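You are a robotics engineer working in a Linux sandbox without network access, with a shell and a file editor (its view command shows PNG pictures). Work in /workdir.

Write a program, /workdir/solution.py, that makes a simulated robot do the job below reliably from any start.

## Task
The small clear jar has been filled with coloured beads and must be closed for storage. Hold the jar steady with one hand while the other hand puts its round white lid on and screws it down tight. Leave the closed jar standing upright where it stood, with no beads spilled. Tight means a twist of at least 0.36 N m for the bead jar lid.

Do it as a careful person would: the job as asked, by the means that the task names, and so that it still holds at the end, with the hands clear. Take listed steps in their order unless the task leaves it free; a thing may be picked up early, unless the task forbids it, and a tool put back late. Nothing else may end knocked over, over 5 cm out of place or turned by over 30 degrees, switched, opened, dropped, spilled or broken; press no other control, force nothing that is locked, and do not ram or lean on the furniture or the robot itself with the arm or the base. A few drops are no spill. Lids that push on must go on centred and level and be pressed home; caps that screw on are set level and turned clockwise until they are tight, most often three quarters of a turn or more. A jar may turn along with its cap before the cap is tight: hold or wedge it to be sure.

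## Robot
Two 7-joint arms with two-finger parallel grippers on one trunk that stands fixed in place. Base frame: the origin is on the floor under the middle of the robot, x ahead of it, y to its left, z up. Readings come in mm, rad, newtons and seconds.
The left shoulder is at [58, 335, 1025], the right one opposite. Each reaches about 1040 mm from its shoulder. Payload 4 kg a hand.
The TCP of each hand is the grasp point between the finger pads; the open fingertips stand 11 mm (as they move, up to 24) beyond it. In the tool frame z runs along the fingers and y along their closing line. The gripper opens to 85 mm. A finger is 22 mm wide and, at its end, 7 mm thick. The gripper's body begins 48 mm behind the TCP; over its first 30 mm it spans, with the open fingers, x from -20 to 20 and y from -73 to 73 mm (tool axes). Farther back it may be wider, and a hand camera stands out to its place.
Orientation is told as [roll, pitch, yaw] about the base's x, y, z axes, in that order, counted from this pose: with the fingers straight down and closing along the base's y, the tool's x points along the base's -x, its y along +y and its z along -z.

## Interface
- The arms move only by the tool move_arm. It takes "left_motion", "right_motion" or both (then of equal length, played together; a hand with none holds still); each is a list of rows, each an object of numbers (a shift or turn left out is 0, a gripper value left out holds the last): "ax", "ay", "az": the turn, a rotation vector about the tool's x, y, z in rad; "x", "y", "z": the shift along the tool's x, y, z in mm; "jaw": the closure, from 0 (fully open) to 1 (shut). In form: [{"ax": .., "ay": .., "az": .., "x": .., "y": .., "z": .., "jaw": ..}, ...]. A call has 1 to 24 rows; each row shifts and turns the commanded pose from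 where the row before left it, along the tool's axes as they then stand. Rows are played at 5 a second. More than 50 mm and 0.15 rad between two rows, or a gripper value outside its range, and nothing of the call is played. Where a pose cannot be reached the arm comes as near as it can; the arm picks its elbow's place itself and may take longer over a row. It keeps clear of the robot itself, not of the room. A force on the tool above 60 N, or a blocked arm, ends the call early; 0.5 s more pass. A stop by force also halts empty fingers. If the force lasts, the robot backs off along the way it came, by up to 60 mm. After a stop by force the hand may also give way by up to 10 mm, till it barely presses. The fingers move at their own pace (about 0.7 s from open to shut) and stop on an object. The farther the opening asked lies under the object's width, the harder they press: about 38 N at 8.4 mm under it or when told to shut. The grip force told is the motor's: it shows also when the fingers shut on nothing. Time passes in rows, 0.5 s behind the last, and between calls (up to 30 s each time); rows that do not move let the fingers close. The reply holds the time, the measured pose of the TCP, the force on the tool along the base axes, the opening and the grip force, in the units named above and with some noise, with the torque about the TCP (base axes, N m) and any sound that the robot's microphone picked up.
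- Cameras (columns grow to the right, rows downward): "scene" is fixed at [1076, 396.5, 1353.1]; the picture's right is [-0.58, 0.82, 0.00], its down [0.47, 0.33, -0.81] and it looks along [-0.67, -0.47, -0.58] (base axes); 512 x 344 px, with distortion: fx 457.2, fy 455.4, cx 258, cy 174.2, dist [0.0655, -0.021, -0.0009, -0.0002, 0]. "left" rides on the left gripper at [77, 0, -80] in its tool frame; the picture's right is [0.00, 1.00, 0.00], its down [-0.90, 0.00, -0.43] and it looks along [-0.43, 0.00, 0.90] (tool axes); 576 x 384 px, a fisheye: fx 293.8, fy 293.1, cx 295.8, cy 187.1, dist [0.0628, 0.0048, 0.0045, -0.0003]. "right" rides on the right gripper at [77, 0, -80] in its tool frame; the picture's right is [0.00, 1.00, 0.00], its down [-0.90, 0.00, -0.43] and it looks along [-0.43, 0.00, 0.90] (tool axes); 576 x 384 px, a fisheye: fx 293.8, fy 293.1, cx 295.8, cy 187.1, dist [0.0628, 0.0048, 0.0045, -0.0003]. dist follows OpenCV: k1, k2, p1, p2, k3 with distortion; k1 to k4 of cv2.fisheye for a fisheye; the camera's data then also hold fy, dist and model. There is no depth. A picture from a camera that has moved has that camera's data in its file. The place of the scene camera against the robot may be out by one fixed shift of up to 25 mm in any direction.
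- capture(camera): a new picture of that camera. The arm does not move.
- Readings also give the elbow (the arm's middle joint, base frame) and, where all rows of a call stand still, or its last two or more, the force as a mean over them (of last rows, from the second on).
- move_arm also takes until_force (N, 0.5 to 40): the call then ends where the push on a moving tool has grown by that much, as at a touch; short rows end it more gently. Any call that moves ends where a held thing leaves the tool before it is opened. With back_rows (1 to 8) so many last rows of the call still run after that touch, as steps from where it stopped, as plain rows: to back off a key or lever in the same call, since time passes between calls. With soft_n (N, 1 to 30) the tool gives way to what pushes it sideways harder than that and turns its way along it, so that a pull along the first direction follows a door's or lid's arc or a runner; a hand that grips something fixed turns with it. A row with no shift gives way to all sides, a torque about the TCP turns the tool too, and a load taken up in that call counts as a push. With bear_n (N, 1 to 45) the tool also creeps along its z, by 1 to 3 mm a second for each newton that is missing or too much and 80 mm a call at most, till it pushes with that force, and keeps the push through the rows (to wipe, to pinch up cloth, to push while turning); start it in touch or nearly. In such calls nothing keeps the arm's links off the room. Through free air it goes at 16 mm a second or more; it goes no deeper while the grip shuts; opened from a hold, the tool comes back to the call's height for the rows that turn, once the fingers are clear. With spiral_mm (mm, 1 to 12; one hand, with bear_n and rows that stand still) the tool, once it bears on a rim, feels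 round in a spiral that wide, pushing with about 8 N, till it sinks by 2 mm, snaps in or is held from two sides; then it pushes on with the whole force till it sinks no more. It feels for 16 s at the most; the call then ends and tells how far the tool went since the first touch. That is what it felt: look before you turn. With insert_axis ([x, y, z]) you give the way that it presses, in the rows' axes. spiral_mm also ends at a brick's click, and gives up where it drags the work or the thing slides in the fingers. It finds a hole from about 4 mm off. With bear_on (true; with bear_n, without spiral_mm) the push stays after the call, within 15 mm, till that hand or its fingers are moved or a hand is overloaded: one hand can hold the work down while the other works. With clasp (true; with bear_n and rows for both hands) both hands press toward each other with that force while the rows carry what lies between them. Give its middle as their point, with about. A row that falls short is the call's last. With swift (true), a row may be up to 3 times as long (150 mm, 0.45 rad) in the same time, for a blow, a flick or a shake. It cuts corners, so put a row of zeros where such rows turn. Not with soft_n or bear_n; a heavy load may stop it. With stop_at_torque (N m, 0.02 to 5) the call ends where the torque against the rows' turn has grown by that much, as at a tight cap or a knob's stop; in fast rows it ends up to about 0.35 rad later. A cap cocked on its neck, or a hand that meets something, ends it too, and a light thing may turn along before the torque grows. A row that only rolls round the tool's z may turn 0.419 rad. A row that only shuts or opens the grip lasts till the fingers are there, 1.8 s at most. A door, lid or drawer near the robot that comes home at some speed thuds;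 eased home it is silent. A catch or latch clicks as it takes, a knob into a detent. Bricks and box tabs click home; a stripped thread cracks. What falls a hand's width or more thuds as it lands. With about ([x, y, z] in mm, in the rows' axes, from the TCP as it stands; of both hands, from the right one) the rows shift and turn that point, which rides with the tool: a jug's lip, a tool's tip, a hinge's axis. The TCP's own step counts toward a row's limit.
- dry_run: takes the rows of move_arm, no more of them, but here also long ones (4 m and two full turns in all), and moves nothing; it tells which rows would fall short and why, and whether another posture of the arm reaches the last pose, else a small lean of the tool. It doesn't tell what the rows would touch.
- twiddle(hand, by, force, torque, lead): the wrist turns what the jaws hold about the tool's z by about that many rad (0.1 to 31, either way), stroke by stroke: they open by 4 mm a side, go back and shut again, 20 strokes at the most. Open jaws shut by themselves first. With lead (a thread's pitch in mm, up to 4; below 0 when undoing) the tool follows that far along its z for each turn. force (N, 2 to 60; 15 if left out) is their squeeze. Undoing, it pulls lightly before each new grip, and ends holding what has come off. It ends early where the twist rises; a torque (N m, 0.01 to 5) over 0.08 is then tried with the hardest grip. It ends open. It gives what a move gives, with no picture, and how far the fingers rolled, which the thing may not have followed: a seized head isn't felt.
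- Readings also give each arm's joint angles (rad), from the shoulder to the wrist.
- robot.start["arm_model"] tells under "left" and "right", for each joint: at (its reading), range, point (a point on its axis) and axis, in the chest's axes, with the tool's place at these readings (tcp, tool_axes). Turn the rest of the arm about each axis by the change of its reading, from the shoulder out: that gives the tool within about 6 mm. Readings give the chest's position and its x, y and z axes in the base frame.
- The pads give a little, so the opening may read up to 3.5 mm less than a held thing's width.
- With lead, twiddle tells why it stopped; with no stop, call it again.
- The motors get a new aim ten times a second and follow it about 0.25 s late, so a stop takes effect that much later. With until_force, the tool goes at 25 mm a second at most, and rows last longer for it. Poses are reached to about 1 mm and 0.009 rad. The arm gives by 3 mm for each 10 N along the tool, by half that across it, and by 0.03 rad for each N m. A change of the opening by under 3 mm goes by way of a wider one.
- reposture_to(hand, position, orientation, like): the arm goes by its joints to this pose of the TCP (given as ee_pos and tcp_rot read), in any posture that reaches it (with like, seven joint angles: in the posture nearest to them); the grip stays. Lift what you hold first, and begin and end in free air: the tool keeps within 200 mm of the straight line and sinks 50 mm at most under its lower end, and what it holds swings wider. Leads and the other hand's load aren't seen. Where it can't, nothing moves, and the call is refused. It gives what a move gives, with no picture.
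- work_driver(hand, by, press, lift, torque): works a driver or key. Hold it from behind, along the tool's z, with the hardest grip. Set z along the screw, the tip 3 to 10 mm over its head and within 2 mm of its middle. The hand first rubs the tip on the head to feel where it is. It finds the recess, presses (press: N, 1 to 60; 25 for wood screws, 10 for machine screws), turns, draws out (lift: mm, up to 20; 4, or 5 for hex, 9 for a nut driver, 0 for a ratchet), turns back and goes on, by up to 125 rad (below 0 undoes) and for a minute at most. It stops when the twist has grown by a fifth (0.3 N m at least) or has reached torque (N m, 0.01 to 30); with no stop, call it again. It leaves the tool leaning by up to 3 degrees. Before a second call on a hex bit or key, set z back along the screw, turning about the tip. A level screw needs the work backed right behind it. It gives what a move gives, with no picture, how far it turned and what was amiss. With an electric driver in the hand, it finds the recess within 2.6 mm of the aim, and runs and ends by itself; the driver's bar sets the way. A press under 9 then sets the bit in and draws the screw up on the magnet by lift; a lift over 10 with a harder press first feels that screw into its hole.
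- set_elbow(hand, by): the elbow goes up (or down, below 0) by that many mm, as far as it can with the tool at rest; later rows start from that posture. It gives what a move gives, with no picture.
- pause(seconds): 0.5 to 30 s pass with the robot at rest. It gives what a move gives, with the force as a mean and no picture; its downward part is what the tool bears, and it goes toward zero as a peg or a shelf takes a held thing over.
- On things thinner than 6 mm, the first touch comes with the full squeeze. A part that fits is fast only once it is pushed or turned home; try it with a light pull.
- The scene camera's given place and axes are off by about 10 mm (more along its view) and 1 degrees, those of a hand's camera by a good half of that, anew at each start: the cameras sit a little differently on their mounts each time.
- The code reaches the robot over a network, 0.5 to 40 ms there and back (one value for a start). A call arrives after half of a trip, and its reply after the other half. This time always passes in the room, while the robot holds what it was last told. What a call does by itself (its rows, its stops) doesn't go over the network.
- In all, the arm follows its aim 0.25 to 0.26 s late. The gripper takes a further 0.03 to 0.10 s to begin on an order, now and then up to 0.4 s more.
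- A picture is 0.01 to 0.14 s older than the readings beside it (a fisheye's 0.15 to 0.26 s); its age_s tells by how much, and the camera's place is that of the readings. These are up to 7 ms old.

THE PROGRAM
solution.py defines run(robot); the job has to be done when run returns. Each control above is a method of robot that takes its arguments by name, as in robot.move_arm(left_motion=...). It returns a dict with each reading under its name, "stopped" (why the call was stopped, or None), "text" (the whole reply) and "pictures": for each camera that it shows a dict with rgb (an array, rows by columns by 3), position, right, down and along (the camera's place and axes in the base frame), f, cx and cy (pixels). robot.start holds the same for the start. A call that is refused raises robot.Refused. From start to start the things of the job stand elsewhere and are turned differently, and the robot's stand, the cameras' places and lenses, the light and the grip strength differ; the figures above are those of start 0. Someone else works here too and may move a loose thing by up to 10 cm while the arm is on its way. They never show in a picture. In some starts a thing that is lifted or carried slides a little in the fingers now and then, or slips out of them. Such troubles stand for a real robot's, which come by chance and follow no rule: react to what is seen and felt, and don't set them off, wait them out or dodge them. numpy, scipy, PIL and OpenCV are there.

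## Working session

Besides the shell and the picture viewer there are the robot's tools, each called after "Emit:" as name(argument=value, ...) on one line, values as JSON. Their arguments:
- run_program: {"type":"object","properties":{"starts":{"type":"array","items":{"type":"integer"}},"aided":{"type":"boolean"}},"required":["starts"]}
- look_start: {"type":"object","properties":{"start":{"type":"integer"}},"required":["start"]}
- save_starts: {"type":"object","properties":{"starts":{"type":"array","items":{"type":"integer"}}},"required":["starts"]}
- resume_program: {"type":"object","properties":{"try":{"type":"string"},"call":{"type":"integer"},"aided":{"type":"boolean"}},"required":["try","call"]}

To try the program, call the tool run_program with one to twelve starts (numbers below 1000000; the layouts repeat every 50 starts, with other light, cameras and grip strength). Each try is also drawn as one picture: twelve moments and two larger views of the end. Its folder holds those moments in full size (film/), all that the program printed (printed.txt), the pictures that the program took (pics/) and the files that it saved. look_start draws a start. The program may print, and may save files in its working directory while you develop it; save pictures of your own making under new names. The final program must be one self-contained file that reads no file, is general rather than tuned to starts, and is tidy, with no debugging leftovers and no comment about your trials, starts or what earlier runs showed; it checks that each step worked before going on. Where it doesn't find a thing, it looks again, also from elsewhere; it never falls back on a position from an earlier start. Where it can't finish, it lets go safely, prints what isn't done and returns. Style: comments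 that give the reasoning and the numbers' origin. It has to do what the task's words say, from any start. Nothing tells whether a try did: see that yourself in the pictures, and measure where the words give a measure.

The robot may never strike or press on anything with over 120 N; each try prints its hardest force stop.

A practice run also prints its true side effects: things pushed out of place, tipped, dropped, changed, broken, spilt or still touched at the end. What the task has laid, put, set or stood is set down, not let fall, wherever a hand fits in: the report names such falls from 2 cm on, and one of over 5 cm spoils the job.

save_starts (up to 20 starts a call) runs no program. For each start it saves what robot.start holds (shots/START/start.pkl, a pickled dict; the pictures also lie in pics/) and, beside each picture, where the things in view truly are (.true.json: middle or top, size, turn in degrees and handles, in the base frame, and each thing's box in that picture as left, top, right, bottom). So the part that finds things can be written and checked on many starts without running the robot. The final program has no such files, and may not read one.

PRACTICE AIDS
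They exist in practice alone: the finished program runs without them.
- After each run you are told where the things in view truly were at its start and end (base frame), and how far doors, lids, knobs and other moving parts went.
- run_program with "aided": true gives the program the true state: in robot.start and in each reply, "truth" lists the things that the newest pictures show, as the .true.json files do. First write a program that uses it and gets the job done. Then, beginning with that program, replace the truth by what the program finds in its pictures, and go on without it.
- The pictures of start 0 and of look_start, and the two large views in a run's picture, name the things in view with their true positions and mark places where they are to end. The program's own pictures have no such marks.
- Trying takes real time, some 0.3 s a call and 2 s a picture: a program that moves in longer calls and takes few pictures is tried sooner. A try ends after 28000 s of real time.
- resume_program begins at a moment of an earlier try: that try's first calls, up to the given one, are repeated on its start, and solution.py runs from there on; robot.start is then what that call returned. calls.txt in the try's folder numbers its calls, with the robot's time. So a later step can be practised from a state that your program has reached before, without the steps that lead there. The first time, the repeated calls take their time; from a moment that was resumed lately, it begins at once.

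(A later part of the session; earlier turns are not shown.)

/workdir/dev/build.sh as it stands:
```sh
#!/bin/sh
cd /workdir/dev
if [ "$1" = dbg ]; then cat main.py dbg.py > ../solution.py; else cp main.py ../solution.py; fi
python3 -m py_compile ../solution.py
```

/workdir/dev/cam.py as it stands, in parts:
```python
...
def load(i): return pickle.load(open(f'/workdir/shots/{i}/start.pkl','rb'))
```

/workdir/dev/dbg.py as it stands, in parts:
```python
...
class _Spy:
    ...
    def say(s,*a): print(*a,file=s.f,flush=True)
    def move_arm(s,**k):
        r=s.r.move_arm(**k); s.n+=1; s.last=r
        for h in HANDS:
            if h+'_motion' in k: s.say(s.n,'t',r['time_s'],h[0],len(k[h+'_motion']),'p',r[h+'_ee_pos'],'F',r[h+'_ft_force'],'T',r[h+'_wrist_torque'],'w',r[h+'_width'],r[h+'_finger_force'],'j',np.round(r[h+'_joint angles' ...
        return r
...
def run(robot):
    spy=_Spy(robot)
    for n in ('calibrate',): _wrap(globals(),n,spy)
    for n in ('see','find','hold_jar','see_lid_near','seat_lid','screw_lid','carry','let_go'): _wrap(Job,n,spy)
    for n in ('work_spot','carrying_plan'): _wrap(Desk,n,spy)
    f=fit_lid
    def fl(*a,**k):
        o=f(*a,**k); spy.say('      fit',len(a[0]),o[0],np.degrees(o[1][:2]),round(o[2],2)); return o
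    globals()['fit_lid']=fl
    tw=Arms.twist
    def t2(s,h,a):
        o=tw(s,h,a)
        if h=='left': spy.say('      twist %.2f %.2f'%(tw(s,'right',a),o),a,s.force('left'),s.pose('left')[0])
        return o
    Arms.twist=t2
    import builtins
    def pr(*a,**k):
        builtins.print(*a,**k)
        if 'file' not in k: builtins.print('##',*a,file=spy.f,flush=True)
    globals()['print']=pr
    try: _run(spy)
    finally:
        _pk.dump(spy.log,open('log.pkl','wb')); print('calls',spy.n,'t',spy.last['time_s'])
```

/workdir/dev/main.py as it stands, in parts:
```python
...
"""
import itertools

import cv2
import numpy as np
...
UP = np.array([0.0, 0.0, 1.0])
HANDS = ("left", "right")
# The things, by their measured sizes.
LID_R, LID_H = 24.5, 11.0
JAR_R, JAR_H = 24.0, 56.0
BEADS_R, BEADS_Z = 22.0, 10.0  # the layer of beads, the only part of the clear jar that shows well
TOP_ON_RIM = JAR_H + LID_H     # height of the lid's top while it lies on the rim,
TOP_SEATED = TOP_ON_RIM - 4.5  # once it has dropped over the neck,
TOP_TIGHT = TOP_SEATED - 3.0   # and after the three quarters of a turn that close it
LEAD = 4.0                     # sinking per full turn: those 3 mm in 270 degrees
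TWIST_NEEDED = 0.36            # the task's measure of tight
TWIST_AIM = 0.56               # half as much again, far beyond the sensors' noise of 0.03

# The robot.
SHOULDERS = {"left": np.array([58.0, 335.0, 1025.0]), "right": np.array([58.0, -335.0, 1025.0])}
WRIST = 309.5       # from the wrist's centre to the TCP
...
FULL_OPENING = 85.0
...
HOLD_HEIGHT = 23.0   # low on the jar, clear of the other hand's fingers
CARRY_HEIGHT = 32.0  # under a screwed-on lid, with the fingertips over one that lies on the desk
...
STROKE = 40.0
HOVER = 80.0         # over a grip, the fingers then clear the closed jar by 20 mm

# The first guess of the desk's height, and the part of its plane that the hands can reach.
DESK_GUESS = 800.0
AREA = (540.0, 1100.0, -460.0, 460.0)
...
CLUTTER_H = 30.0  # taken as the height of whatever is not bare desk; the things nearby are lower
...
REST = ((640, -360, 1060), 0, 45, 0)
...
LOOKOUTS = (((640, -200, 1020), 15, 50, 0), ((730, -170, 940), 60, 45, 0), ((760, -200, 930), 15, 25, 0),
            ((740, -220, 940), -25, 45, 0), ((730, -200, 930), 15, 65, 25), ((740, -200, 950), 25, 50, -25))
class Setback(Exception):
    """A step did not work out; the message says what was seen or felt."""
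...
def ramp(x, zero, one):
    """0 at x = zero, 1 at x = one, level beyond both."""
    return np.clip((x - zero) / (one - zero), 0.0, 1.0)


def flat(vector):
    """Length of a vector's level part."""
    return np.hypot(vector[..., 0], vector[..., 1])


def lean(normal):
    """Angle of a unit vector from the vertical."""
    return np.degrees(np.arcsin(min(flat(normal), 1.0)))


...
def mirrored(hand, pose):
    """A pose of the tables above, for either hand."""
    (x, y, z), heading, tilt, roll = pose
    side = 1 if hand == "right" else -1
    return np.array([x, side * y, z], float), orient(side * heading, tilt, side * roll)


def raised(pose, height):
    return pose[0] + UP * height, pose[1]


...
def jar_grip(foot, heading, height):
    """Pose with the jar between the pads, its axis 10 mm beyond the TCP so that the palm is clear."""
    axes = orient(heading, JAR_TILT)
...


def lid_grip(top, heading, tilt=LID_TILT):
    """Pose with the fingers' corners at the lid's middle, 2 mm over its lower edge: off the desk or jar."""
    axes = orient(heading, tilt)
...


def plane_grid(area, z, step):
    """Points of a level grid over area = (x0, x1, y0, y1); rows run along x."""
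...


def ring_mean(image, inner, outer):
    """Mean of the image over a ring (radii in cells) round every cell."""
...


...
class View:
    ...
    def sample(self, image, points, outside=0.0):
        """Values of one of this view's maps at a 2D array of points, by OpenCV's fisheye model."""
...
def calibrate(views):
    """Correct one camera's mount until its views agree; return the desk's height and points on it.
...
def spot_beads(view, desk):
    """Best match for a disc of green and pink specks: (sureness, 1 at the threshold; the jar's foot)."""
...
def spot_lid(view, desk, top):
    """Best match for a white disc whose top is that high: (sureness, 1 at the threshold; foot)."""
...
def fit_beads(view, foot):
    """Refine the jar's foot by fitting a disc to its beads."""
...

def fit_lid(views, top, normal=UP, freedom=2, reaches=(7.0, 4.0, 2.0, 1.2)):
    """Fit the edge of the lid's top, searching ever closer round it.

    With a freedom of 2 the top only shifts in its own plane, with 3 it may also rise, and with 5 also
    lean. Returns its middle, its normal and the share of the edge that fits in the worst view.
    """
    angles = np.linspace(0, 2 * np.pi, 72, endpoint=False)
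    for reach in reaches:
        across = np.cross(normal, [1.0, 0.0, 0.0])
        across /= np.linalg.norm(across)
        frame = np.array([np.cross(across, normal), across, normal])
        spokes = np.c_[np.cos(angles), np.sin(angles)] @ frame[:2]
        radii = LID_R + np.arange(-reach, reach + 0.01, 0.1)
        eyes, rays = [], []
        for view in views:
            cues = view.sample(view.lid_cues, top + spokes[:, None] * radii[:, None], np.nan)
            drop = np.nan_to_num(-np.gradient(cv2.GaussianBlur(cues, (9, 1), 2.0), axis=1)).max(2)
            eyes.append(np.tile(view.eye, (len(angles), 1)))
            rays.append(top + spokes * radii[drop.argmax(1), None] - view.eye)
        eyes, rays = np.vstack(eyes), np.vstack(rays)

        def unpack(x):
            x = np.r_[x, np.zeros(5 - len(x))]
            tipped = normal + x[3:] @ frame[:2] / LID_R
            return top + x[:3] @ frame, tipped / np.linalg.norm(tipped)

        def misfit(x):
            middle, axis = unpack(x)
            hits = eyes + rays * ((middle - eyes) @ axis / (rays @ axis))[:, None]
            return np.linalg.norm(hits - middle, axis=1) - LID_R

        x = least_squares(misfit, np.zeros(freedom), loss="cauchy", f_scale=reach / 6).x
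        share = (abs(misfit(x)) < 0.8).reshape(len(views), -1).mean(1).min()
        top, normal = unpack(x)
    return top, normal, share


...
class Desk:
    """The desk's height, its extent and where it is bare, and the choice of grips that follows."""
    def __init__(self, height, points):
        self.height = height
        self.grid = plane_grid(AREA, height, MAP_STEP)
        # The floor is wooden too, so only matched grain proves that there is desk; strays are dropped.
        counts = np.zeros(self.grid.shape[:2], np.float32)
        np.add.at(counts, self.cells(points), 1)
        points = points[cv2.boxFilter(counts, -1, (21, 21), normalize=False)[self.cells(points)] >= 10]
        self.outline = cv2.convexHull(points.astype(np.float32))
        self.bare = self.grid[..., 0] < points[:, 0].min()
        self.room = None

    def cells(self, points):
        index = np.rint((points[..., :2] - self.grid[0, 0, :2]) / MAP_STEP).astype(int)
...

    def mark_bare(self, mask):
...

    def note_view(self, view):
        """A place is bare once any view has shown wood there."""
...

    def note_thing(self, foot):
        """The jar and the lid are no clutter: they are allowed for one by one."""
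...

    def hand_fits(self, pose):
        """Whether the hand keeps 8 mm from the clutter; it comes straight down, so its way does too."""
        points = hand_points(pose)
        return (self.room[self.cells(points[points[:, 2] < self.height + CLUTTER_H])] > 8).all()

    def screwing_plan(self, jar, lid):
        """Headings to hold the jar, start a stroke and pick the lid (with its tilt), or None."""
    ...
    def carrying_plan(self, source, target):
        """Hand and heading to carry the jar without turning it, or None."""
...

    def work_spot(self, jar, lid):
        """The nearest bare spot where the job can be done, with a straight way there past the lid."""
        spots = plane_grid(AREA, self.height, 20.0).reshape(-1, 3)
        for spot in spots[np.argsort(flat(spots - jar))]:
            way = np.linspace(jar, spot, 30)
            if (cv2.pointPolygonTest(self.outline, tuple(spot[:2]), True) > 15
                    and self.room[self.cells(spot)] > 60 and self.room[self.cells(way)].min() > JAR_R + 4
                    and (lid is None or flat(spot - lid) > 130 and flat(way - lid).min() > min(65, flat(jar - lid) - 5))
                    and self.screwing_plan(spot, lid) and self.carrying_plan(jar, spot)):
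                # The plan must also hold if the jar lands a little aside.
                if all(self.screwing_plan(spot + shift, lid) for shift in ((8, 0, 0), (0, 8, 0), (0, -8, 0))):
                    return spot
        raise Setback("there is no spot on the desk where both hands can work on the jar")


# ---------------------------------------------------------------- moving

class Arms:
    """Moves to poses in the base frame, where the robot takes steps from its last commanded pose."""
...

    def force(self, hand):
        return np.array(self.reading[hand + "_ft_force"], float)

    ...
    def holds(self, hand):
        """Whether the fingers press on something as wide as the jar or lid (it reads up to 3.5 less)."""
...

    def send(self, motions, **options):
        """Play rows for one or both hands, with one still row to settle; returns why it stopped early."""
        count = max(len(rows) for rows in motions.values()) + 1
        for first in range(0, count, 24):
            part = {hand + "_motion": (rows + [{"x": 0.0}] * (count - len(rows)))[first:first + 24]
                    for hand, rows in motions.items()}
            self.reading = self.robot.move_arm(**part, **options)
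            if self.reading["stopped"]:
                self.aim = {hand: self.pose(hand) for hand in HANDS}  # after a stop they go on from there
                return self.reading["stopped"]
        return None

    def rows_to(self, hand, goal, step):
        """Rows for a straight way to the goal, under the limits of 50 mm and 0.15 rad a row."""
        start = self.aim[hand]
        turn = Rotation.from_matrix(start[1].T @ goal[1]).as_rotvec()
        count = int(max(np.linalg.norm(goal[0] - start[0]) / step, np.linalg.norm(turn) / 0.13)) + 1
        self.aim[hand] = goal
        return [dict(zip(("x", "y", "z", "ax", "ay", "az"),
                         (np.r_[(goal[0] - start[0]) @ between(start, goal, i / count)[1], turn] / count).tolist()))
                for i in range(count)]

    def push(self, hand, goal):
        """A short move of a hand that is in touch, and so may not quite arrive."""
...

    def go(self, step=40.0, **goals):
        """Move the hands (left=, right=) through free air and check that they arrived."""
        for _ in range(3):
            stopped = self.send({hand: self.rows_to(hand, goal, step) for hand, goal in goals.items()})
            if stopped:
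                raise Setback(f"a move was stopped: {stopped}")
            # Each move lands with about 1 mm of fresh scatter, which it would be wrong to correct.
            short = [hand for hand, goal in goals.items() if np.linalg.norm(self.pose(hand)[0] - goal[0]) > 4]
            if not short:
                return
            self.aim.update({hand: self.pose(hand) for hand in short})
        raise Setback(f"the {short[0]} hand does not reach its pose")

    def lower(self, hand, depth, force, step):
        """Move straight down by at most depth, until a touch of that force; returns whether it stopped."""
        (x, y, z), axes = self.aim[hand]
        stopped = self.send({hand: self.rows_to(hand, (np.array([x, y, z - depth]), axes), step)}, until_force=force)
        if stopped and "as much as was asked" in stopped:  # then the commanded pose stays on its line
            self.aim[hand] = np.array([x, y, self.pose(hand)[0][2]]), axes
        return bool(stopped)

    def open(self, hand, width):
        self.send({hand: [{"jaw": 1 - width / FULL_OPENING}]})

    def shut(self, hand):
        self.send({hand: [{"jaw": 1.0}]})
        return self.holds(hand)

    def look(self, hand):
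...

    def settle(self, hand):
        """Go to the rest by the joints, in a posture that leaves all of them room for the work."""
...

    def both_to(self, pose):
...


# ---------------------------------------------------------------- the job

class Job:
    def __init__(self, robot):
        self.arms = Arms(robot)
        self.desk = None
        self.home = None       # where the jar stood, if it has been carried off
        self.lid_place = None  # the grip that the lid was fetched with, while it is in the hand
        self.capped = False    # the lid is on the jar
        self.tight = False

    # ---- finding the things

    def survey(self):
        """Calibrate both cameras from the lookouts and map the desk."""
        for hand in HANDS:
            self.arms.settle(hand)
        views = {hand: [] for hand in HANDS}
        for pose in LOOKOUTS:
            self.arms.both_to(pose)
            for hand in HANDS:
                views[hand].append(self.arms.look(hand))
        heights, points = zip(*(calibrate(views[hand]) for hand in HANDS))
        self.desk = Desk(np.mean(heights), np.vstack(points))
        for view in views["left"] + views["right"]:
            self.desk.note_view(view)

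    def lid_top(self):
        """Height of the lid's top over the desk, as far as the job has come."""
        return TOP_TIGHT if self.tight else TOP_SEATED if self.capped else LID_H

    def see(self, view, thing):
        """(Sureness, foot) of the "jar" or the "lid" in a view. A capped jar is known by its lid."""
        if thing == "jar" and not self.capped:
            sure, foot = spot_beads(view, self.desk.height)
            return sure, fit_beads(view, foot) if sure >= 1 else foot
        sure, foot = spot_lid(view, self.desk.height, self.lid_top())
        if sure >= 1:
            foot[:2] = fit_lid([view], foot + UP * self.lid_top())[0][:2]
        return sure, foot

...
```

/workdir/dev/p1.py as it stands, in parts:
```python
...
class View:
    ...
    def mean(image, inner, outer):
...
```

```bash
cd /workdir/dev; cp main.py main_v2.py; python3 - <<'E'
s=open('main.py').read()
def rep(a,b,n=1):
    global s
    assert s.count(a)==n,(s.count(a),a)
    s=s.replace(a,b)

rep('''LID_R, LID_H = 24.5, 11.0
''','''LID_R, LID_H = 24.5, 11.0
TOP_R = 24.0                   # the lid's flat top, inside its rounded edge
''')
rep('''TOP_TIGHT = TOP_SEATED - 3.0   # and after the three quarters of a turn that close it
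LEAD = 4.0                     # sinking per full turn: those 3 mm in 270 degrees
TWIST_NEEDED = 0.36            # the task's measure of tight
TWIST_AIM = 0.56               # half as much again, far beyond the sensors' noise of 0.03
''','''TOP_TIGHT = TOP_SEATED - 3.0   # and after the
FULL_TURN = 270.0              # three quarters of a turn that close it
SINKING = (TOP_SEATED - TOP_TIGHT) / FULL_TURN
TWIST_NEEDED = 0.36            # the task's measure of tight
TWIST_NOISE = 0.02             # of the mean of both wrists' readings
TWIST_AIM = 0.56               # half as much again as is needed
''')
rep('''HOVER = 80.0         # over a grip, the fingers then clear the closed jar by 20 mm
''','''HOVER = 80.0         # over a grip, the fingers then clear the closed jar by 20 mm
SKIM = 8.0           # things are carried this low, so that a jar which slips out stays upright
''')

# ---- vision
rep('''def fit_lid(views, top, normal=UP, freedom=2, reaches=(7.0, 4.0, 2.0, 1.2)):
    """Fit the edge of the lid's top, searching ever closer round it.

    With a freedom of 2 the top only shifts in its own plane, with 3 it may also rise, and with 5 also
    lean. Returns its middle, its normal and the share of the edge that fits in the worst view.
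    """
    angles = np.linspace(0, 2 * np.pi, 72, endpoint=False)
    for reach in reaches:
        across = np.cross(normal, [1.0, 0.0, 0.0])
        across /= np.linalg.norm(across)
        frame = np.array([np.cross(across, normal), across, normal])
        spokes = np.c_[np.cos(angles), np.sin(angles)] @ frame[:2]
        radii = LID_R + np.arange(-reach, reach + 0.01, 0.1)
        eyes, rays = [], []
        for view in views:
            cues = view.sample(view.lid_cues, top + spokes[:, None] * radii[:, None], np.nan)
            drop = np.nan_to_num(-np.gradient(cv2.GaussianBlur(cues, (9, 1), 2.0), axis=1)).max(2)
            eyes.append(np.tile(view.eye, (len(angles), 1)))
            rays.append(top + spokes * radii[drop.argmax(1), None] - view.eye)
        eyes, rays = np.vstack(eyes), np.vstack(rays)

        def unpack(x):
            x = np.r_[x, np.zeros(5 - len(x))]
            tipped = normal + x[3:] @ frame[:2] / LID_R
            return top + x[:3] @ frame, tipped / np.linalg.norm(tipped)

        def misfit(x):
            middle, axis = unpack(x)
            hits = eyes + rays * ((middle - eyes) @ axis / (rays @ axis))[:, None]
            return np.linalg.norm(hits - middle, axis=1) - LID_R

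        x = least_squares(misfit, np.zeros(freedom), loss="cauchy", f_scale=reach / 6).x
        share = (abs(misfit(x)) < 0.8).reshape(len(views), -1).mean(1).min()
        top, normal = unpack(x)
    return top, normal, share
''','''def spokes_round(normal, count):
    """Unit vectors all round a normal, at right angles to it."""
    first = np.cross(normal, [1.0, 0.0, 0.0])
    turns = np.linspace(0, 2 * np.pi, count, endpoint=False)[:, None] * normal
    return Rotation.from_rotvec(turns).apply(first / np.linalg.norm(first))


def search_lid(views, top, normal, tool):
    """Rough middle and normal of a lid that may have slid along the pads or swung between them.

    The best guess has the clearest edge all round. A fit alone can settle on the lid's lower edge.
    """
    slides = np.arange(-9.0, 9.1, 1.5)
    tops = top + np.array(list(itertools.product(slides, (-1.5, 0.0, 1.5), slides))) @ tool.T
    guesses = []
    for swing in np.radians(np.arange(-21, 22, 3)):
        swung = Rotation.from_rotvec(swing * tool[:, 1]).apply(normal)
        spokes, score = spokes_round(swung, 36), 0.0
        for view in views:
            inside, outside = (view.sample(view.lid_cues, tops[:, None] + spokes * radius, np.nan)
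                               for radius in (TOP_R - 1.2, TOP_R + 1.2))
            score += np.tanh(np.nan_to_num(inside - outside).max(2) / 0.3).mean(1)
        guesses.append((score.max(), tops[score.argmax()], swung))
    return max(guesses, key=lambda guess: guess[0])[1:]


def fit_lid(view, top, normal=UP, freedom=2, reaches=(7.0, 4.0, 2.0, 1.2)):
    """Fit the edge of the lid's top, searching ever closer round it.

    With a freedom of 2 the top only shifts in its own plane, with 3 it may also rise, and with 5 also
    lean. Returns its middle, its normal and the share of the edge that fits.
    """
    for reach in reaches:
        spokes, radii = spokes_round(normal, 72), TOP_R + np.arange(-reach, reach + 0.01, 0.1)
        frame = np.vstack([spokes_round(normal, 4)[:2], normal])
        cues = view.sample(view.lid_cues, top + spokes[:, None] * radii[:, None], np.nan)
        drop = np.nan_to_num(-np.gradient(cv2.GaussianBlur(cues, (9, 1), 2.0), axis=1)).max(2)
        rays = top + spokes * radii[drop.argmax(1), None] - view.eye

        def unpack(x):
            x = np.r_[x, np.zeros(5 - len(x))]
            tipped = normal + x[3:] @ frame[:2] / TOP_R
            return top + x[:3] @ frame, tipped / np.linalg.norm(tipped)

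        def misfit(x):
            middle, axis = unpack(x)
            hits = view.eye + rays * ((middle - view.eye) @ axis / (rays @ axis))[:, None]
            return np.linalg.norm(hits - middle, axis=1) - TOP_R

        x = least_squares(misfit, np.zeros(freedom), loss="cauchy", f_scale=reach / 6).x
        share = (abs(misfit(x)) < 0.8).mean()
        top, normal = unpack(x)
    return top, normal, share
''')

# ---- planning
rep('''        self.room = None

''','''        self.room = None  # distance to the nearest clutter
        self.wary = True

''')
rep('''        return (self.room[self.cells(points[points[:, 2] < self.height + CLUTTER_H])] > 8).all()
''','''        return not self.wary or (self.room[self.cells(points[points[:, 2] < self.height + CLUTTER_H])] > 8).all()

    def hurdle(self, source, target, lid):
        """Height of what lies in the jar's straight way; a way that leads off from the lid is free."""
        way = np.linspace(source, target, 30)
        if self.room[self.cells(way)].min() < JAR_R + 4:
            return CLUTTER_H
        if lid is not None and flat(way - lid).min() < min(JAR_R + LID_R + 12, flat(source - lid) - 3):
            return LID_H
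        return 0.0
''')
a=s.index('    def work_spot(self'); b=s.index('# ---------------------------------------------------------------- moving')
s=s[:a]+'''    def work_spot(self, jar, lid):
        """The nearest bare spot where the job can be done, best with nothing in the way there."""
        spots = [spot for spot in plane_grid(AREA, self.height, 20.0).reshape(-1, 3)
                 if cv2.pointPolygonTest(self.outline, tuple(spot[:2]), True) > 15
                 and self.room[self.cells(spot)] > 60 and (lid is None or flat(spot - lid) > 130)]
        for spot in sorted(spots, key=lambda spot: flat(spot - jar) + 20 * self.hurdle(jar, spot, lid)):
            # The plan must also hold if the jar lands a little aside.
            shifts = (0, 0, 0), (8, 0, 0), (0, 8, 0), (0, -8, 0)
            if self.carrying_plan(jar, spot) and all(self.screwing_plan(spot + shift, lid) for shift in shifts):
                return spot
        self.wary = False  # flat things count as clutter too; from now on the hands' light touch has to do
        raise Setback("there is no spot on the desk where both hands can work on the jar")


'''+s[b:]

# ---- moving
a=s.index('    def go(self, step=40.0'); b=s.index('    def open(self, hand, width)')
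s=s[:a]+'''    def go(self, step=40.0, **goals):
        """Move the hands (left=, right=) through free air and check that they arrived."""
        stopped = self.send({hand: self.rows_to(hand, goal, step) for hand, goal in goals.items()})
        if stopped:
            raise Setback(f"a move was stopped: {stopped}")
        # A long move may land 5 mm off, which the next one makes good by itself.
        for hand, goal in goals.items():
            if np.linalg.norm(self.pose(hand)[0] - goal[0]) > 10:
                raise Setback(f"the {hand} hand does not reach its pose")

    def feel(self, hand, rise, force, step):
        """Move straight up or down until a touch of that force; returns whether it stopped early."""
        tcp, axes = self.aim[hand]
        stopped = self.send({hand: self.rows_to(hand, (tcp + UP * rise, axes), step)}, until_force=force)
        if stopped and "as much as was asked" in stopped:  # then the commanded pose stays on its line
            self.aim[hand] = np.r_[tcp[:2], self.height(hand)], axes
        return bool(stopped)

    def set_down(self, hand, depth):
        """Lower a held thing until it bears, about that far down; returns whether it was felt to."""
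        ground = self.height(hand) - depth
        for _ in range(3):  # a touch that comes much too early may only have been a jolt
            touched = self.feel(hand, ground - 6 - self.height(hand), 3.0, 1.5)
            if not touched or self.height(hand) < ground + 3:
                break
        return touched and self.holds(hand)

'''+s[b:]
rep('''    def force(self, hand):
''','''    def height(self, hand):
        return self.reading[hand + "_ee_pos"][2]

    def force(self, hand):
''')
rep('''                return self.reading["stopped"]
        return None
''','''                return self.reading["stopped"]
            for hand in motions:
                if f"{hand} hand out of reach" in self.reading["text"]:
                    self.aim[hand] = self.pose(hand)
        return None
''')
s=s[:s.index('# ---------------------------------------------------------------- the job')]
s+='''# ---------------------------------------------------------------- the job

class Job:
    def __init__(self, robot):
        self.arms = Arms(robot)
        self.mishaps = Setback, robot.Refused
        self.desk = None
        self.home = None         # where the jar stood when it was first gripped
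        self.over_work = None    # the right hand's pose over the place where the jar was last held
        self.lid_place = None    # the grip that the lid was fetched with
        self.range_error = None  # of the right camera's distance to the lid, in the tool's frame
        self.capped = False      # the lid is on the jar,
        self.turned = 0.0        # has been screwed this far
        self.tight = False       # and is tight

    # ---- finding the things

    def survey(self):
        """Calibrate both cameras from the lookouts and map the desk."""
        for hand in HANDS:
            self.arms.settle(hand)
        views = {hand: [] for hand in HANDS}
        for pose in LOOKOUTS:
            self.arms.both_to(pose)
            for hand in HANDS:
                views[hand].append(self.arms.look(hand))
        heights, points = zip(*(calibrate(views[hand]) for hand in HANDS))
        self.desk = Desk(np.mean(heights), np.vstack(points))
        for view in views["left"] + views["right"]:
            self.desk.note_view(view)

    def see(self, view, thing):
        """(Sureness, foot) of the "jar" or the "lid" in a view. A capped jar is known by its lid."""
        if thing == "jar" and not self.capped:
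            sure, foot = spot_beads(view, self.desk.height)
            return sure, fit_beads(view, foot) if sure >= 1 else foot
        top = TOP_TIGHT if self.tight else TOP_SEATED if self.capped else LID_H
        sure, foot = spot_lid(view, self.desk.height, top)
        if sure >= 1:
            foot[:2] = fit_lid(view, foot + UP * top)[0][:2]
        return sure, foot

    def find(self):
        """Look from one lookout after another; returns the jar's foot, and the lid's if it is off."""
        best = {thing: (0.0, None) for thing in (["jar"] if self.capped else ["jar", "lid"])}
        for pose in LOOKOUTS:
            self.arms.both_to(pose)
            for hand in HANDS:
                view = self.arms.look(hand)
                self.desk.note_view(view)
                for thing in best:
                    best[thing] = max(best[thing], self.see(view, thing), key=lambda seen: seen[0])
            missing = [thing for thing in best if best[thing][0] < 1]
            if not missing:
                break
        self.arms.both_to(REST)
        if missing:
            raise Setback("the " + " and the ".join(missing) + " cannot be seen on the desk")
        for _, foot in best.values():
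            self.desk.note_thing(foot)
        return best["jar"][1], None if self.capped else best["lid"][1]

    def see_again(self, hand, thing, foot):
        """A thing's foot from close by; someone may have moved it since the last look."""
        sure, now = self.see(self.arms.look(hand), thing)
        if sure < 1 or flat(now - foot) > 15:
            raise Setback(f"the {thing} is no longer where it was seen")
        return now

    def lid_lies_on_jar(self):
        """Look straight down on the jar; only from there can a lid on it be told from one behind it."""
        self.arms.go(right=self.over_work)
        view = self.arms.look("right")
        self.arms.go(right=mirrored("right", REST))
        sure, foot = spot_lid(view, self.desk.height, TOP_SEATED)
        return sure >= 1 and flat(foot - view.eye) < 30

    # ---- gripping and carrying

    def take(self, hand, thing, foot, grip_at, opening):
        """Come down round a thing and grip it. Returns its foot as last seen."""
        arms = self.arms
        arms.open(hand, opening)
        arms.go(**{hand: raised(grip_at(foot), HOVER)})
        foot = self.see_again(hand, thing, foot)
        arms.go(**{hand: raised(grip_at(foot), HOVER - 15)})
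        if arms.feel(hand, 15 - HOVER, 6.0, 5.0):
            raise Setback(f"the {hand} hand met something on its way down to the {thing}")
        if not arms.shut(hand):
            raise Setback(f"the {hand} hand has no hold on the {thing}")
        if thing == "jar" and self.home is None:
            self.home = foot
        return foot

    def release(self, hand):
        """Open the hand, take it straight up clear of the jar and back to its rest."""
        arms = self.arms
        arms.open(hand, 66.0)
        rise = self.desk.height + CARRY_HEIGHT + HOVER - arms.height(hand)
        if rise > 0:
            arms.go(step=20.0, **{hand: raised(arms.aim[hand], rise)})
        arms.go(**{hand: mirrored(hand, REST)})
        arms.open(hand, FULL_OPENING)

    def carry(self, source, target, lid):
        """Carry the jar just over the desk, gently for the beads' sake, and set it down by touch."""
        plan = self.desk.carrying_plan(source, target)
        if plan is None:
            self.desk.wary = False
            raise Setback("neither hand can carry the jar there")
        (hand, heading), arms = plan, self.arms
        source = self.take(hand, "jar", source, lambda foot: jar_grip(foot, heading, CARRY_HEIGHT), 70.0)
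        lift = SKIM + self.desk.hurdle(source, target, lid)
        arms.go(step=4.0, **{hand: raised(arms.aim[hand], lift)})
        arms.go(step=15.0, **{hand: raised(jar_grip(target, heading, CARRY_HEIGHT), lift)})
        if not arms.set_down(hand, lift):
            raise Setback("the jar was not felt to land")
        self.release(hand)

    def hold_jar(self, jar, hold, start):
        """Hold the jar with the left hand; returns its foot as the right arm will meet it.

        The arms' readings differ by a millimetre or two. So the right camera measures the jar from
        the attitude in which it will measure the lid, and its own errors cancel.
        """
        arms = self.arms
        self.over_work = raised(lid_grip(jar + UP * TOP_SEATED, start), 30)
        arms.go(right=self.over_work)
        by_right = self.see_again("right", "jar", jar)
        arms.go(right=mirrored("right", REST))
        by_left = self.take("left", "jar", by_right, lambda foot: jar_grip(foot, hold, HOLD_HEIGHT), 70.0)
        if flat(by_left - by_right) > 5:
            raise Setback("the jar has moved between two looks")
        tcp, axes = arms.pose("left")
        return by_right + axes[:, 1] * (axes[:, 1] @ (tcp - by_left))  # the fingers draw it to their middle

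    # ---- the lid

    def fetch_lid(self, lid, jar, pick, tilt, start):
        """Bring the lid 10 mm over the jar's rim; returns where its top should then be."""
        arms, self.turned = self.arms, 0.0
        lid = self.take("right", "lid", lid, lambda foot: lid_grip(foot + UP * LID_H, pick, tilt), 62.0)
        self.lid_place = arms.aim["right"]
        # On the desk the lid's height is known, which shows how far off the height from its size is.
        # Once lifted, the same lid in the same grip measures another 1.4 mm lower.
        view = arms.look("right")
        known, ranged = (fit_lid(view, lid + UP * LID_H, UP, freedom)[0] for freedom in (2, 3))
        self.range_error = (ranged - known - 1.4 * UP) @ view.tool
        top = jar + UP * (TOP_ON_RIM + 10)
        arms.go(step=15.0, right=raised(self.lid_place, JAR_H + 10))
        arms.go(step=25.0, right=lid_grip(top, start, tilt))
        return top

    def see_lid_in_hand(self, top, normal):
        """Middle and normal of the lid's top over the jar, given where they are expected.

        The left camera sees it from the side, which tells its lean; the right camera sees it from
        above, which tells its place, and its height by its size.
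        """
        side, above = self.arms.look("left"), self.arms.look("right")
        top, normal = search_lid([side, above], top, normal, above.tool)
        _, normal, side_share = fit_lid(side, top, normal, 5, reaches=(3.0, 2.0, 1.2))
        top, _, above_share = fit_lid(above, top, normal, 3, reaches=(3.0, 2.0, 1.2))
        if not self.arms.holds("right") or min(side_share, above_share) < 0.6 or lean(normal) > 15:
            raise Setback("the lid does not sit well between the fingers")
        return top - above.tool @ self.range_error, normal

    def seat_lid(self, jar, top):
        """Lower the lid, level, until it drops over the neck; returns the foot of its axis.

        It drops only within 1.5 mm of the axis, and pressing it about would tip the jar in the
        holding fingers. So it is touched down lightly, each time where the axis most likely is.
        """
        arms, normal = self.arms, UP
        places = plane_grid((-8, 8.1, -8, 8.1), 0.0, 0.5) + jar
        belief = (1 + (flat(places - jar) / 2.5) ** 2) ** -2.5  # about 1.5 mm of scatter, with long tails
        held_at = arms.height("left")
        for _ in range(20):
            top, normal = self.see_lid_in_hand(top, normal)
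            height = top[2] - jar[2] - max(arms.height("left") - held_at, 0.0)  # the holder may give way
            # A lid that has dropped in on one side only leans by 8 degrees and is 2 mm too high.
            if height < TOP_SEATED + 1.8 and lean(normal) < 5:
                self.capped = True
                return np.r_[top[:2], jar[2]]
            if height < TOP_ON_RIM + 2 and lean(normal) < 4:  # level on the rim: the axis is not here
                belief *= 1 - 0.9 * ramp(flat(places - top), 1.8, 0.8)
            place = places[np.unravel_index(ring_mean(belief, 0, 2.5).argmax(), belief.shape)]
            # The lid may have shifted in the fingers; a lean under 2.5 degrees is within the fit's error.
            tcp, axes = arms.pose("right")
            level = Rotation.from_rotvec(np.cross(normal, UP) * (lean(normal) > 2.5)).as_matrix()
            offset, normal, axes = axes.T @ (top - tcp), level @ normal, level @ arms.aim["right"][1]
            if height < TOP_ON_RIM + 4:
                arms.go(step=4.0, right=raised(arms.aim["right"], TOP_ON_RIM + 5 - height))
            arms.go(step=4.0, right=(place + UP * (TOP_ON_RIM + 4) - axes @ offset, axes))
            if not arms.feel("right", -16.0, 3.0, 1.0):
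                raise Setback("the lid did not meet the jar")
            tcp, axes = arms.pose("right")
            top = tcp + axes @ offset
        raise Setback("the lid does not drop over the neck")

    def turn_lid(self, jar, start, sense):
        """Turn the lid about the jar's axis in up to 12 strokes, clockwise if sense is 1, back if -1.

        Yields the twist before and after each step; the fingers stay shut when the caller leaves off.
        """
        arms, top = self.arms, jar
        for _ in range(12):
            heading = start if sense > 0 else start - STROKE
            top = np.r_[top[:2], jar[2] + max(TOP_SEATED - SINKING * self.turned, TOP_TIGHT)]
            arms.open("right", 59.0)
            arms.go(step=5.0, right=lid_grip(top, heading))
            if not (arms.shut("right") and arms.holds("left")):
                raise Setback("a hand has lost its hold during the screwing")
            left, twist = STROKE, 0.0
            while left > 0:
                # At its seat the twist grows by 0.045 a degree, so no step can overshoot by much.
                step = min(np.clip((TWIST_AIM - twist) / 0.05, 2.0, 8.0), left)
                left, heading, self.turned = left - step, heading - sense * step, self.turned + sense * step
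                # Yield to side loads and keep 4 N on the thread, at half the arms' give of 0.3 mm/N.
                top = top + np.clip(0.15 * (arms.force("right") - 4 * UP), -1, 1) - UP * SINKING * sense * step
                arms.push("right", lid_grip(top, heading))
                before, twist = twist, (arms.twist("right", top) - arms.twist("left", top)) / 2
                yield before, twist

    def screw_lid(self, jar, start):
        """Screw the lid down until the twist says that it is tight; returns the greatest twist.

        Weak fingers let the jar slip before the aim is reached, at a twist that rises and falls
        every 30 degrees. The lid stays as tight as the greatest twist that it was given.
        """
        peak = 0.0
        for before, twist in self.turn_lid(jar, start, 1):
            peak = max(peak, twist)
            if twist > 0.3 and self.turned < FULL_TURN - 90:
                self.unscrew_lid(jar, start)
                raise Setback("the lid jams too early to be on straight")
            slipping = before > TWIST_NEEDED + 4.5 * TWIST_NOISE and twist < before + TWIST_NOISE
            at_its_best = self.turned > FULL_TURN + 75 and peak > TWIST_NEEDED + 2.5 * TWIST_NOISE
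            if twist >= TWIST_AIM or slipping or at_its_best:
                return peak
        raise Setback("the lid turns without getting tight")

    def unscrew_lid(self, jar, start):
        for _ in self.turn_lid(jar, start, -1):
            if self.turned < -20:
                break
        self.turned = 0.0

    def lay_lid_back(self):
        """Take the lid back over its place on the desk, unless a light pull shows that its thread holds."""
        arms = self.arms
        if not arms.feel("right", 6.0, 5.0, 1.0):
            over = raised(self.lid_place, JAR_H + 15)
            arms.go(step=15.0, right=raised(arms.aim["right"], over[0][2] - arms.height("right")))
            arms.go(step=25.0, right=over)
            arms.go(step=15.0, right=raised(self.lid_place, 15))

    # ---- the whole

    def close_jar(self):
        if self.desk is None:
            self.survey()
        if self.lid_place is not None:  # after a setback; a lid that slips out may land on the jar
            self.capped = self.lid_lies_on_jar()
        jar, lid = self.find()
        if not self.desk.screwing_plan(jar, lid):
            self.carry(jar, self.desk.work_spot(jar, lid), lid)
            jar, lid = self.find()
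        plan = self.desk.screwing_plan(jar, lid)
        if plan is None:
            raise Setback("the jar does not stand where both hands can work on it")
        hold, start, pick, tilt = plan
        jar = self.hold_jar(jar, hold, start)
        if not self.capped:
            jar = self.seat_lid(jar, self.fetch_lid(lid, jar, pick, tilt, start))
        elif self.turned == 0:  # it may lie on the rim or round the neck, and this grip suits both
            lid = self.take("right", "lid", jar, lambda foot: lid_grip(foot + UP * (TOP_SEATED + 2), start), 62.0)
            jar = self.seat_lid(jar, lid + UP * (TOP_SEATED + 2))
        else:
            self.arms.go(right=self.over_work)
        twist = self.screw_lid(jar, start)
        self.tight = True
        print(f"The lid is tight: {twist:.2f} N m after {self.turned:.0f} degrees.")
        self.release("right")
        self.release("left")

    def put_jar_back(self):
        """See that the jar stands where it stood, and carry it there if it does not."""
        jar, lid = self.find()
        if flat(jar - self.home) > 10:
            self.carry(jar, self.home, lid)
            if flat(self.find()[0] - self.home) > 10:
                raise Setback("the jar does not stand in its place")

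    def withdraw(self, hand):
        """Set down what the hand holds, let go of it and go to rest."""
        if self.arms.holds(hand):
            self.arms.feel(hand, -SKIM - CLUTTER_H - 6, 3.0, 1.5)
        self.release(hand)
        self.arms.settle(hand)

    def let_go(self):
        """Leave everything at rest and the hands clear, as far as each part of that works out."""
        parts = [partial(self.withdraw, "right"), partial(self.withdraw, "left")]
        if self.arms.holds("left") and self.arms.holds("right") and not self.tight:
            parts.insert(0, self.lay_lid_back)
        for part in parts:
            try:
                part()
            except self.mishaps as setback:
                print("While letting go:", setback)

    def attempt(self, step):
        """Try a step once, and let go after a setback; returns whether it worked."""
        try:
            step()
            return True
        except self.mishaps as setback:
            print("Setback:", setback)
        if self.desk is not None:
            self.let_go()
        return False


def run(robot):
    job = Job(robot)
    for _ in range(8):
        if not job.tight:
            job.attempt(job.close_jar)
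    in_place = job.home is None or any(job.attempt(job.put_jar_back) for _ in range(5))
    if not job.tight:
        print("Not done: the lid is not screwed on tight.")
    if not in_place:
        print("Not done: the jar was not seen to stand in its place.")
    if job.tight and in_place:
        print("Done: the closed jar stands in its place.")
'''
rep('import itertools\n','import itertools\nfrom functools import partial\n')
open('main.py','w').write(s)
d=open('dbg.py').read()
d=d.replace("'see_lid_near'","'see_lid_in_hand','lid_lies_on_jar'").replace("('work_spot','carrying_plan')","('work_spot',)").replace("spy.say('      fit',len(a[0]),","spy.say('      fit',")
open('dbg.py','w').write(d)
E
python3 -c "import main"
cat mkdesks.py | head -30
```

```text
import sys,glob,pickle,os,numpy as np
from multiprocessing import Pool
from main import *
R0=np.diag([-1.,1,-1])
def one(run):
    log=pickle.load(open(f'{run}/log.pkl','rb')); V={};hs=[];ps=[];T={}
    for cam in HANDS:
        out=[];m=None
        for e in log:
            if e['cam']!=cam or len(out)==6: continue
            s=e['last']; pose=np.array(s[cam+'_ee_pos']),Rotation.from_euler('xyz',s[cam+'_tcp_rot']).as_matrix()@R0
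            if m is None: m=Mount(e['pic'],pose)
            out.append(View(e['pic'],pose,m))
            for t in e['read'].get('truth',[]): T.setdefault(t['name'],np.array(t['centre']))
        h,p=calibrate(out); hs.append(h); ps.append(p); V[cam]=out
    d=Desk(np.mean(hs),np.vstack(ps))
    for v in V['left']+V['right']: d.note_view(v)
    return run.split('/')[-1],dict(h=np.mean(hs),points=np.vstack(ps),bare=d.bare,jar=T['bead jar'],lid=T['bead jar lid'])
if __name__=='__main__':
    runs=[r for a in sys.argv[1:] for r in sorted(glob.glob('/workdir/runs/%s_start*'%a)) if os.path.exists(r+'/log.pkl')]
    with Pool(2) as P: out=dict(P.map(one,runs))
    pickle.dump(out,open('/workdir/dev/desks.pkl','wb')); print(len(out))
```

```bash
cd /workdir/dev; python3 - <<'E'
s=open('main.py').read()
a=s.index('    def send(self'); b=s.index('    def rows_to(')
s=s[:a]+'''    def send(self, motions, **options):
        """Play rows for one or both hands, with one still row to settle; returns why it stopped early."""
        count, text = max(len(rows) for rows in motions.values()) + 1, ""
        for first in range(0, count, 24):
            part = {hand + "_motion": (rows + [{"x": 0.0}] * (count - len(rows)))[first:first + 24]
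                    for hand, rows in motions.items()}
            self.reading = self.robot.move_arm(**part, **options)
            text += self.reading["text"]
            if self.reading["stopped"]:
                break
        for hand in HANDS:  # a hand that was stopped or fell short goes on from where it is
            if self.reading["stopped"] or f"{hand} hand out of reach" in text:
                self.aim[hand] = self.pose(hand)
        return self.reading["stopped"]

'''+s[b:]
open('main.py','w').write(s)
E
cat > t30.py <<'E'
import pickle,time,sys,numpy as np
from main import *
from multiprocessing import Pool
D=pickle.load(open('desks.pkl','rb'))
def case(a):
    k,seed=a; d=D[k]; rng=np.random.default_rng(seed)
    desk=Desk(d['h'],d['points']); desk.mark_bare(d['bare'])
    jar,lid=np.r_[d['jar'][:2],d['h']],np.r_[d['lid'][:2],d['h']]
    desk.note_thing(jar); desk.note_thing(lid)
    edge=round((lid[0]-170)/50)*50
    mode=seed%4
    while True:
        j,l=jar.copy(),lid.copy()
        if mode in(1,2,3): j[:2]=edge+rng.uniform(60,240),rng.uniform(-200,280)
        an=rng.uniform(0,6.28); sh=rng.uniform(50,100)*np.array([np.cos(an),np.sin(an),0])
        if mode==2: j+=sh
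        if mode==3: l+=sh
        if mode==0 or flat(j-l)>60 and edge+35<j[0]<edge+275 and edge+35<l[0]<edge+275: break
    desk.note_thing(j); desk.note_thing(l); t=time.time(); res=''
    for tr in range(2):
        try:
            if desk.screwing_plan(j,l): res+='here'; spot=j; break
            spot=desk.work_spot(j,l); res+='carry%d'%desk.hurdle(j,spot,l)
            if not desk.carrying_plan(spot,j): res+=' NOBACK'
            break
        except Setback: res+='unwary '
    return k,mode,res,j[:2].round(),l[:2].round(),edge,round(time.time()-t,1)
if __name__=='__main__':
    with Pool(2) as P: out=P.map(case,[(k,4*i*100+n*400+m) for i,k in enumerate(D) for n in range(4) for m in range(4) if m or not n])
    import collections
    print(collections.Counter((o[1],o[2]) for o in out)); print('max t',max(o[-1] for o in out))
    for o in out:
        if o[2] not in('here','carry0'): print(o)
E
time python3 t30.py
```

```text
Counter({(2, 'carry0'): 46, (3, 'carry0'): 45, (1, 'carry0'): 36, (3, 'here'): 26, (1, 'here'): 26, (2, 'here'): 22, (0, 'carry0'): 14, (1, 'carry11'): 10, (2, 'carry11'): 4, (0, 'here'): 3, (3, 'carry11'): 1, (0, 'carry11'): 1})
max t 3.1
('012_start2', 1, 'carry11', array([ 840., -105.]), array([870., -40.]), 700, 1.8)
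('012_start2', 2, 'carry11', array([ 958., -183.]), array([870., -40.]), 700, 1.8)
('012_start4', 1, 'carry11', array([ 840., -105.]), array([870., -40.]), 700, 1.7)
('012_start4', 2, 'carry11', array([ 958., -183.]), array([870., -40.]), 700, 1.7)
('012_start4', 1, 'carry11', array([ 836., -102.]), array([870., -40.]), 700, 1.8)
('012_start4', 1, 'carry11', array([ 870., -169.]), array([870., -40.]), 700, 1.7)
('012_start5', 2, 'carry11', array([ 958., -183.]), array([ 870., -140.]), 700, 0.8)
('012_start6', 1, 'carry11', array([ 870., -169.]), array([870., -90.]), 700, 1.2)
('012_start8', 1, 'carry11', array([931., -57.]), array([870., -40.]), 700, 0.8)
('012_start8', 3, 'carry11', array([905., -78.]), array([811., -10.]), 700, 2.5)
('014_start11', 0, 'carry11', array([ 744., -168.]), array([770., -90.]), 600, 3.0)
('014_start11', 1, 'carry11', array([ 781., -164.]), array([770., -90.]), 600, 3.1)
('014_start12', 1, 'carry11', array([ 781., -164.]), array([770., -90.]), 600, 2.9)
('014_start13', 2, 'carry11', array([ 855., -127.]), array([870., -40.]), 700, 1.7)
('014_start13', 1, 'carry11', array([ 900., -136.]), array([870., -40.]), 700, 1.8)
('014_start14', 1, 'carry11', array([ 881., -164.]), array([870., -90.]), 700, 1.3)
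real	0m33.952s
user	1m5.899s
sys	0m0.427s
```

```bash
cd /workdir/dev; sh build.sh dbg
```

```text
(no output)
```

Emit:
run_program(starts=[11,19], aided=true)

```text
start 11: the program ran to its end; ended at 381 s after 290 calls; force stops 0; side effects: none; picture: runs/016_start11/film.png
truly, at the start (base frame, mm): bead jar middle [744.0, -168.0, 828.0], turned 136.0 degrees; bead jar lid middle [770.0, -90.0, 805.0], turned -90.0 degrees
truly, at the end (base frame, mm): bead jar middle [744.0, -168.0, 828.0], turned 136.0 degrees; bead jar lid middle [744.0, -168.0, 854.0], turned 35.0 degrees; grey ink pad lid middle [929.0, -122.0, 820.0], turned 2.0 degrees
truly, parts that move: stamping press lid turns from 0 (shut) to 181 (open) degrees: 181 at the start, 181 to 181 on the way, 181 at the end
Setback: the lid does not drop over the neck
The lid is tight: 0.58 N m after 264 degrees.
Done: the closed jar stands in its place.
calls 290 t 381.3

start 19: the program ran to its end; ended at 231 s after 159 calls; force stops 0; side effects: none; picture: runs/016_start19/film.png
truly, at the start (base frame, mm): bead jar middle [899.0, 218.0, 828.0], turned -4.0 degrees
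truly, at the end (base frame, mm): bead jar middle [897.0, 219.0, 828.0], turned -4.0 degrees; bead jar lid middle [897.0, 219.0, 854.0], turned 27.0 degrees
truly, parts that move: stamping press lid turns from 0 (shut) to 181 (open) degrees: 181 at the start, 181 to 181 on the way, 181 at the end
The lid is tight: 0.51 N m after 267 degrees.
Done: the closed jar stands in its place.
calls 159 t 231.3
```

```bash
cd /workdir; cat > dev/seat.py <<'E'
import re,sys,numpy as np
for run in sys.argv[1:]:
    print(run)
    last=''
    for l in open(run+'/trace.txt'):
        if ' shot right' in l: last=l.split('shot right')[1].strip(); n=l.split()[0]
        if 'TOUCH' in l and ' r ' in l[:16]: F=re.search(r'F \[.*?\]',l)[0]
        if '>> see_lid_in_hand' in l:
            a=re.findall(r'array\((\[.*?\])',l); 
            print(' ',n,last.replace('.0',''),'| exp',a[0],'saw',a[2],np.degrees(eval(a[3])[:2]).round(0),sh[-2:])
        if l.startswith('      fit'): sh=(sh if 'sh' in dir() else [])[-2:]+[l.split()[-1]]
        if l.startswith('##') or '>> hold_jar' in l or '>> seat_lid' in l or 'lies_on' in l: print(' ',l.strip()[:170])
E
python3 dev/seat.py runs/016_start11 runs/016_start19
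```

```text
runs/016_start11
  >> hold_jar [array([678.7 ,  18.07, 799.64]), np.float64(-65.0), np.float64(95.0)] -> [681.54  19.02 799.65] 0.2s
  61 jar[681, 19, 828] y136 t0 lid[684, 20, 870] y-64 t0 | exp [681.54,  19.02, 876.65] saw [683.94,  20.57, 875.92] [-1.  1.] ['1.0', '0.99']
  65 jar[681, 18, 828] y136 t0 lid[684, 19, 862] y-64 t0 | exp [684.56,  19.07, 867.12] saw [684.58,  19.1 , 867.13] [-0.  1.] ['1.0', '0.93']
  70 jar[681, 19, 828] y136 t0 lid[684, 19, 862] y-64 t0 | exp [684.18,  19.8 , 867.13] saw [684.2 ,  19.8 , 867.21] [-0.  1.] ['1.0', '0.96']
  75 jar[681, 19, 828] y136 t0 lid[683, 19, 861] y-64 t0 | exp [683.7 ,  19.1 , 867.21] saw [683.67,  19.08, 867.15] [-1.  1.] ['1.0', '0.96']
  80 jar[681, 19, 828] y136 t0 lid[683, 19, 861] y-64 t0 | exp [683.27,  19.08, 867.15] saw [683.27,  19.06, 867.26] [-1.  1.] ['1.0', '1.0']
  85 jar[681, 19, 828] y136 t0 lid[683, 19, 861] y-64 t0 | exp [683.57,  19.16, 867.36] saw [683.56,  19.17, 867.35] [-1.  1.] ['1.0', '1.0']
  90 jar[681, 19, 828] y136 t0 lid[683, 19, 861] y-64 t0 | exp [683.86,  19.07, 867.35] saw [683.85,  19.06, 867.35] [-1.  1.] ['1.0', '1.0']
  95 jar[681, 19, 828] y136 t0 lid[683, 19, 861] y-64 t0 | exp [683.75,  18.96, 867.45] saw [683.78,  18.99, 867.36] [-0.  1.] ['0.99', '1.0']
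  100 jar[681, 19, 828] y136 t0 lid[683, 19, 861] y-64 t0 | exp [683.68,  19.09, 867.26] saw [683.71,  19.12, 867.16] [-0.  1.] ['1.0', '0.97']
  105 jar[681, 18, 828] y136 t0 lid[683, 18, 861] y-64 t0 | exp [683.11,  18.82, 867.36] saw [683.1 ,  18.81, 867.39] [-0.  1.] ['0.97', '0.97']
  110 jar[681, 19, 828] y136 t0 lid[683, 19, 861] y-64 t0 | exp [683.4 ,  19.31, 867.19] saw [683.39,  19.31, 867.31] [-0.  1.] ['1.0', '1.0']
  115 jar[681, 19, 828] y136 t0 lid[683, 19, 862] y-64 t0 | exp [683.59,  19.31, 867.21] saw [683.61,  19.34, 867.  ] [-1.  1.] ['1.0', '0.96']
  120 jar[681, 19, 828] y136 t0 lid[684, 19, 861] y-64 t0 | exp [683.71,  19.44, 867.1 ] saw [683.69,  19.42, 867.17] [-1.  1.] ['1.0', '0.96']
  125 jar[681, 19, 828] y136 t0 lid[683, 18, 861] y-64 t0 | exp [683.69,  18.82, 867.27] saw [683.7 ,  18.82, 867.23] [-1.  1.] ['1.0', '0.99']
  130 jar[681, 19, 828] y136 t0 lid[683, 19, 861] y-64 t0 | exp [683.8 ,  19.22, 867.13] saw [683.77,  19.24, 867.07] [-1.  1.] ['0.99', '0.97']
  135 jar[681, 19, 828] y136 t0 lid[683, 19, 861] y-64 t0 | exp [683.17,  19.64, 867.07] saw [683.14,  19.61, 867.32] [-1.  1.] ['1.0', '0.99']
  140 jar[681, 19, 828] y136 t0 lid[683, 19, 861] y-64 t0 | exp [683.24,  19.01, 867.22] saw [683.26,  19.02, 867.02] [-1.  1.] ['1.0', '0.97']
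  145 jar[681, 19, 828] y136 t0 lid[682, 19, 861] y-64 t0 | exp [682.66,  19.72, 867.12] saw [682.68,  19.7 , 867.28] [-0.  1.] ['0.99', '0.97']
  150 jar[681, 19, 828] y137 t0 lid[683, 19, 861] y-64 t0 | exp [682.98,  19.5 , 867.48] saw [682.97,  19.52, 867.35] [-1.  1.] ['0.99', '0.97']
  155 jar[681, 19, 828] y137 t0 lid[683, 19, 861] y-64 t0 | exp [682.67,  18.82, 867.25] saw [682.67,  18.83, 867.27] [-1.  1.] ['0.99', '1.0']
  ## Setback: the lid does not drop over the neck
  >> lid_lies_on_jar [] -> False 0.1s
  >> hold_jar [array([679.52,  18.87, 799.64]), np.float64(-65.0), np.float64(95.0)] -> [681.92  17.3  799.64] 0.3s
  201 jar[681, 18, 828] y137 t0 lid[681, 19, 871] y-63 t0 | exp [681.92,  17.3 , 876.64] saw [681.1 ,  19.34, 877.36] [-1.  1.] ['0.96', '0.99']
  205 jar[681, 17, 828] y137 t0 lid[681, 17, 857] y-63 t0 | exp [681.11,  17.34, 862.66] saw [681.16,  17.25, 862.97] [-1.  1.] ['0.99', '1.0']
  >> seat_lid [array([681.92,  17.3 , 799.64]), array([681.92,  17.3 , 876.64])] -> [681.16  17.25 799.64] 0.3s
  ## The lid is tight: 0.58 N m after 264 degrees.
  ## Done: the closed jar stands in its place.
  ## calls 290 t 381.3
runs/016_start19
  >> hold_jar [array([784.95, 163.03, 800.46]), np.float64(-80.0), np.float64(68.0)] -> [778.99 160.9  800.46] 0.2s
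  64 jar[781, 161, 828] y-2 t0 lid[779, 162, 873] y-72 t0 | exp [778.99, 160.9 , 877.46] saw [778.7 , 161.51, 878.73] [1. 1.] ['0.93', '1.0']
  68 jar[781, 161, 828] y-2 t0 lid[778, 162, 861] y-72 t0 | exp [778.4 , 161.41, 867.63] saw [778.32, 161.35, 867.71] [-0.  1.] ['0.92', '1.0']
  73 jar[780, 161, 828] y-2 t0 lid[780, 161, 857] y-72 t0 | exp [779.81, 160.75, 862.91] saw [779.8 , 160.65, 862.84] [-1. -0.] ['0.92', '0.93']
  >> seat_lid [array([778.99, 160.9 , 800.46]), array([778.99, 160.9 , 877.46])] -> [779.8  160.65 800.46] 0.4s
  ## The lid is tight: 0.51 N m after 267 degrees.
  ## Done: the closed jar stands in its place.
  ## calls 159 t 231.3
```

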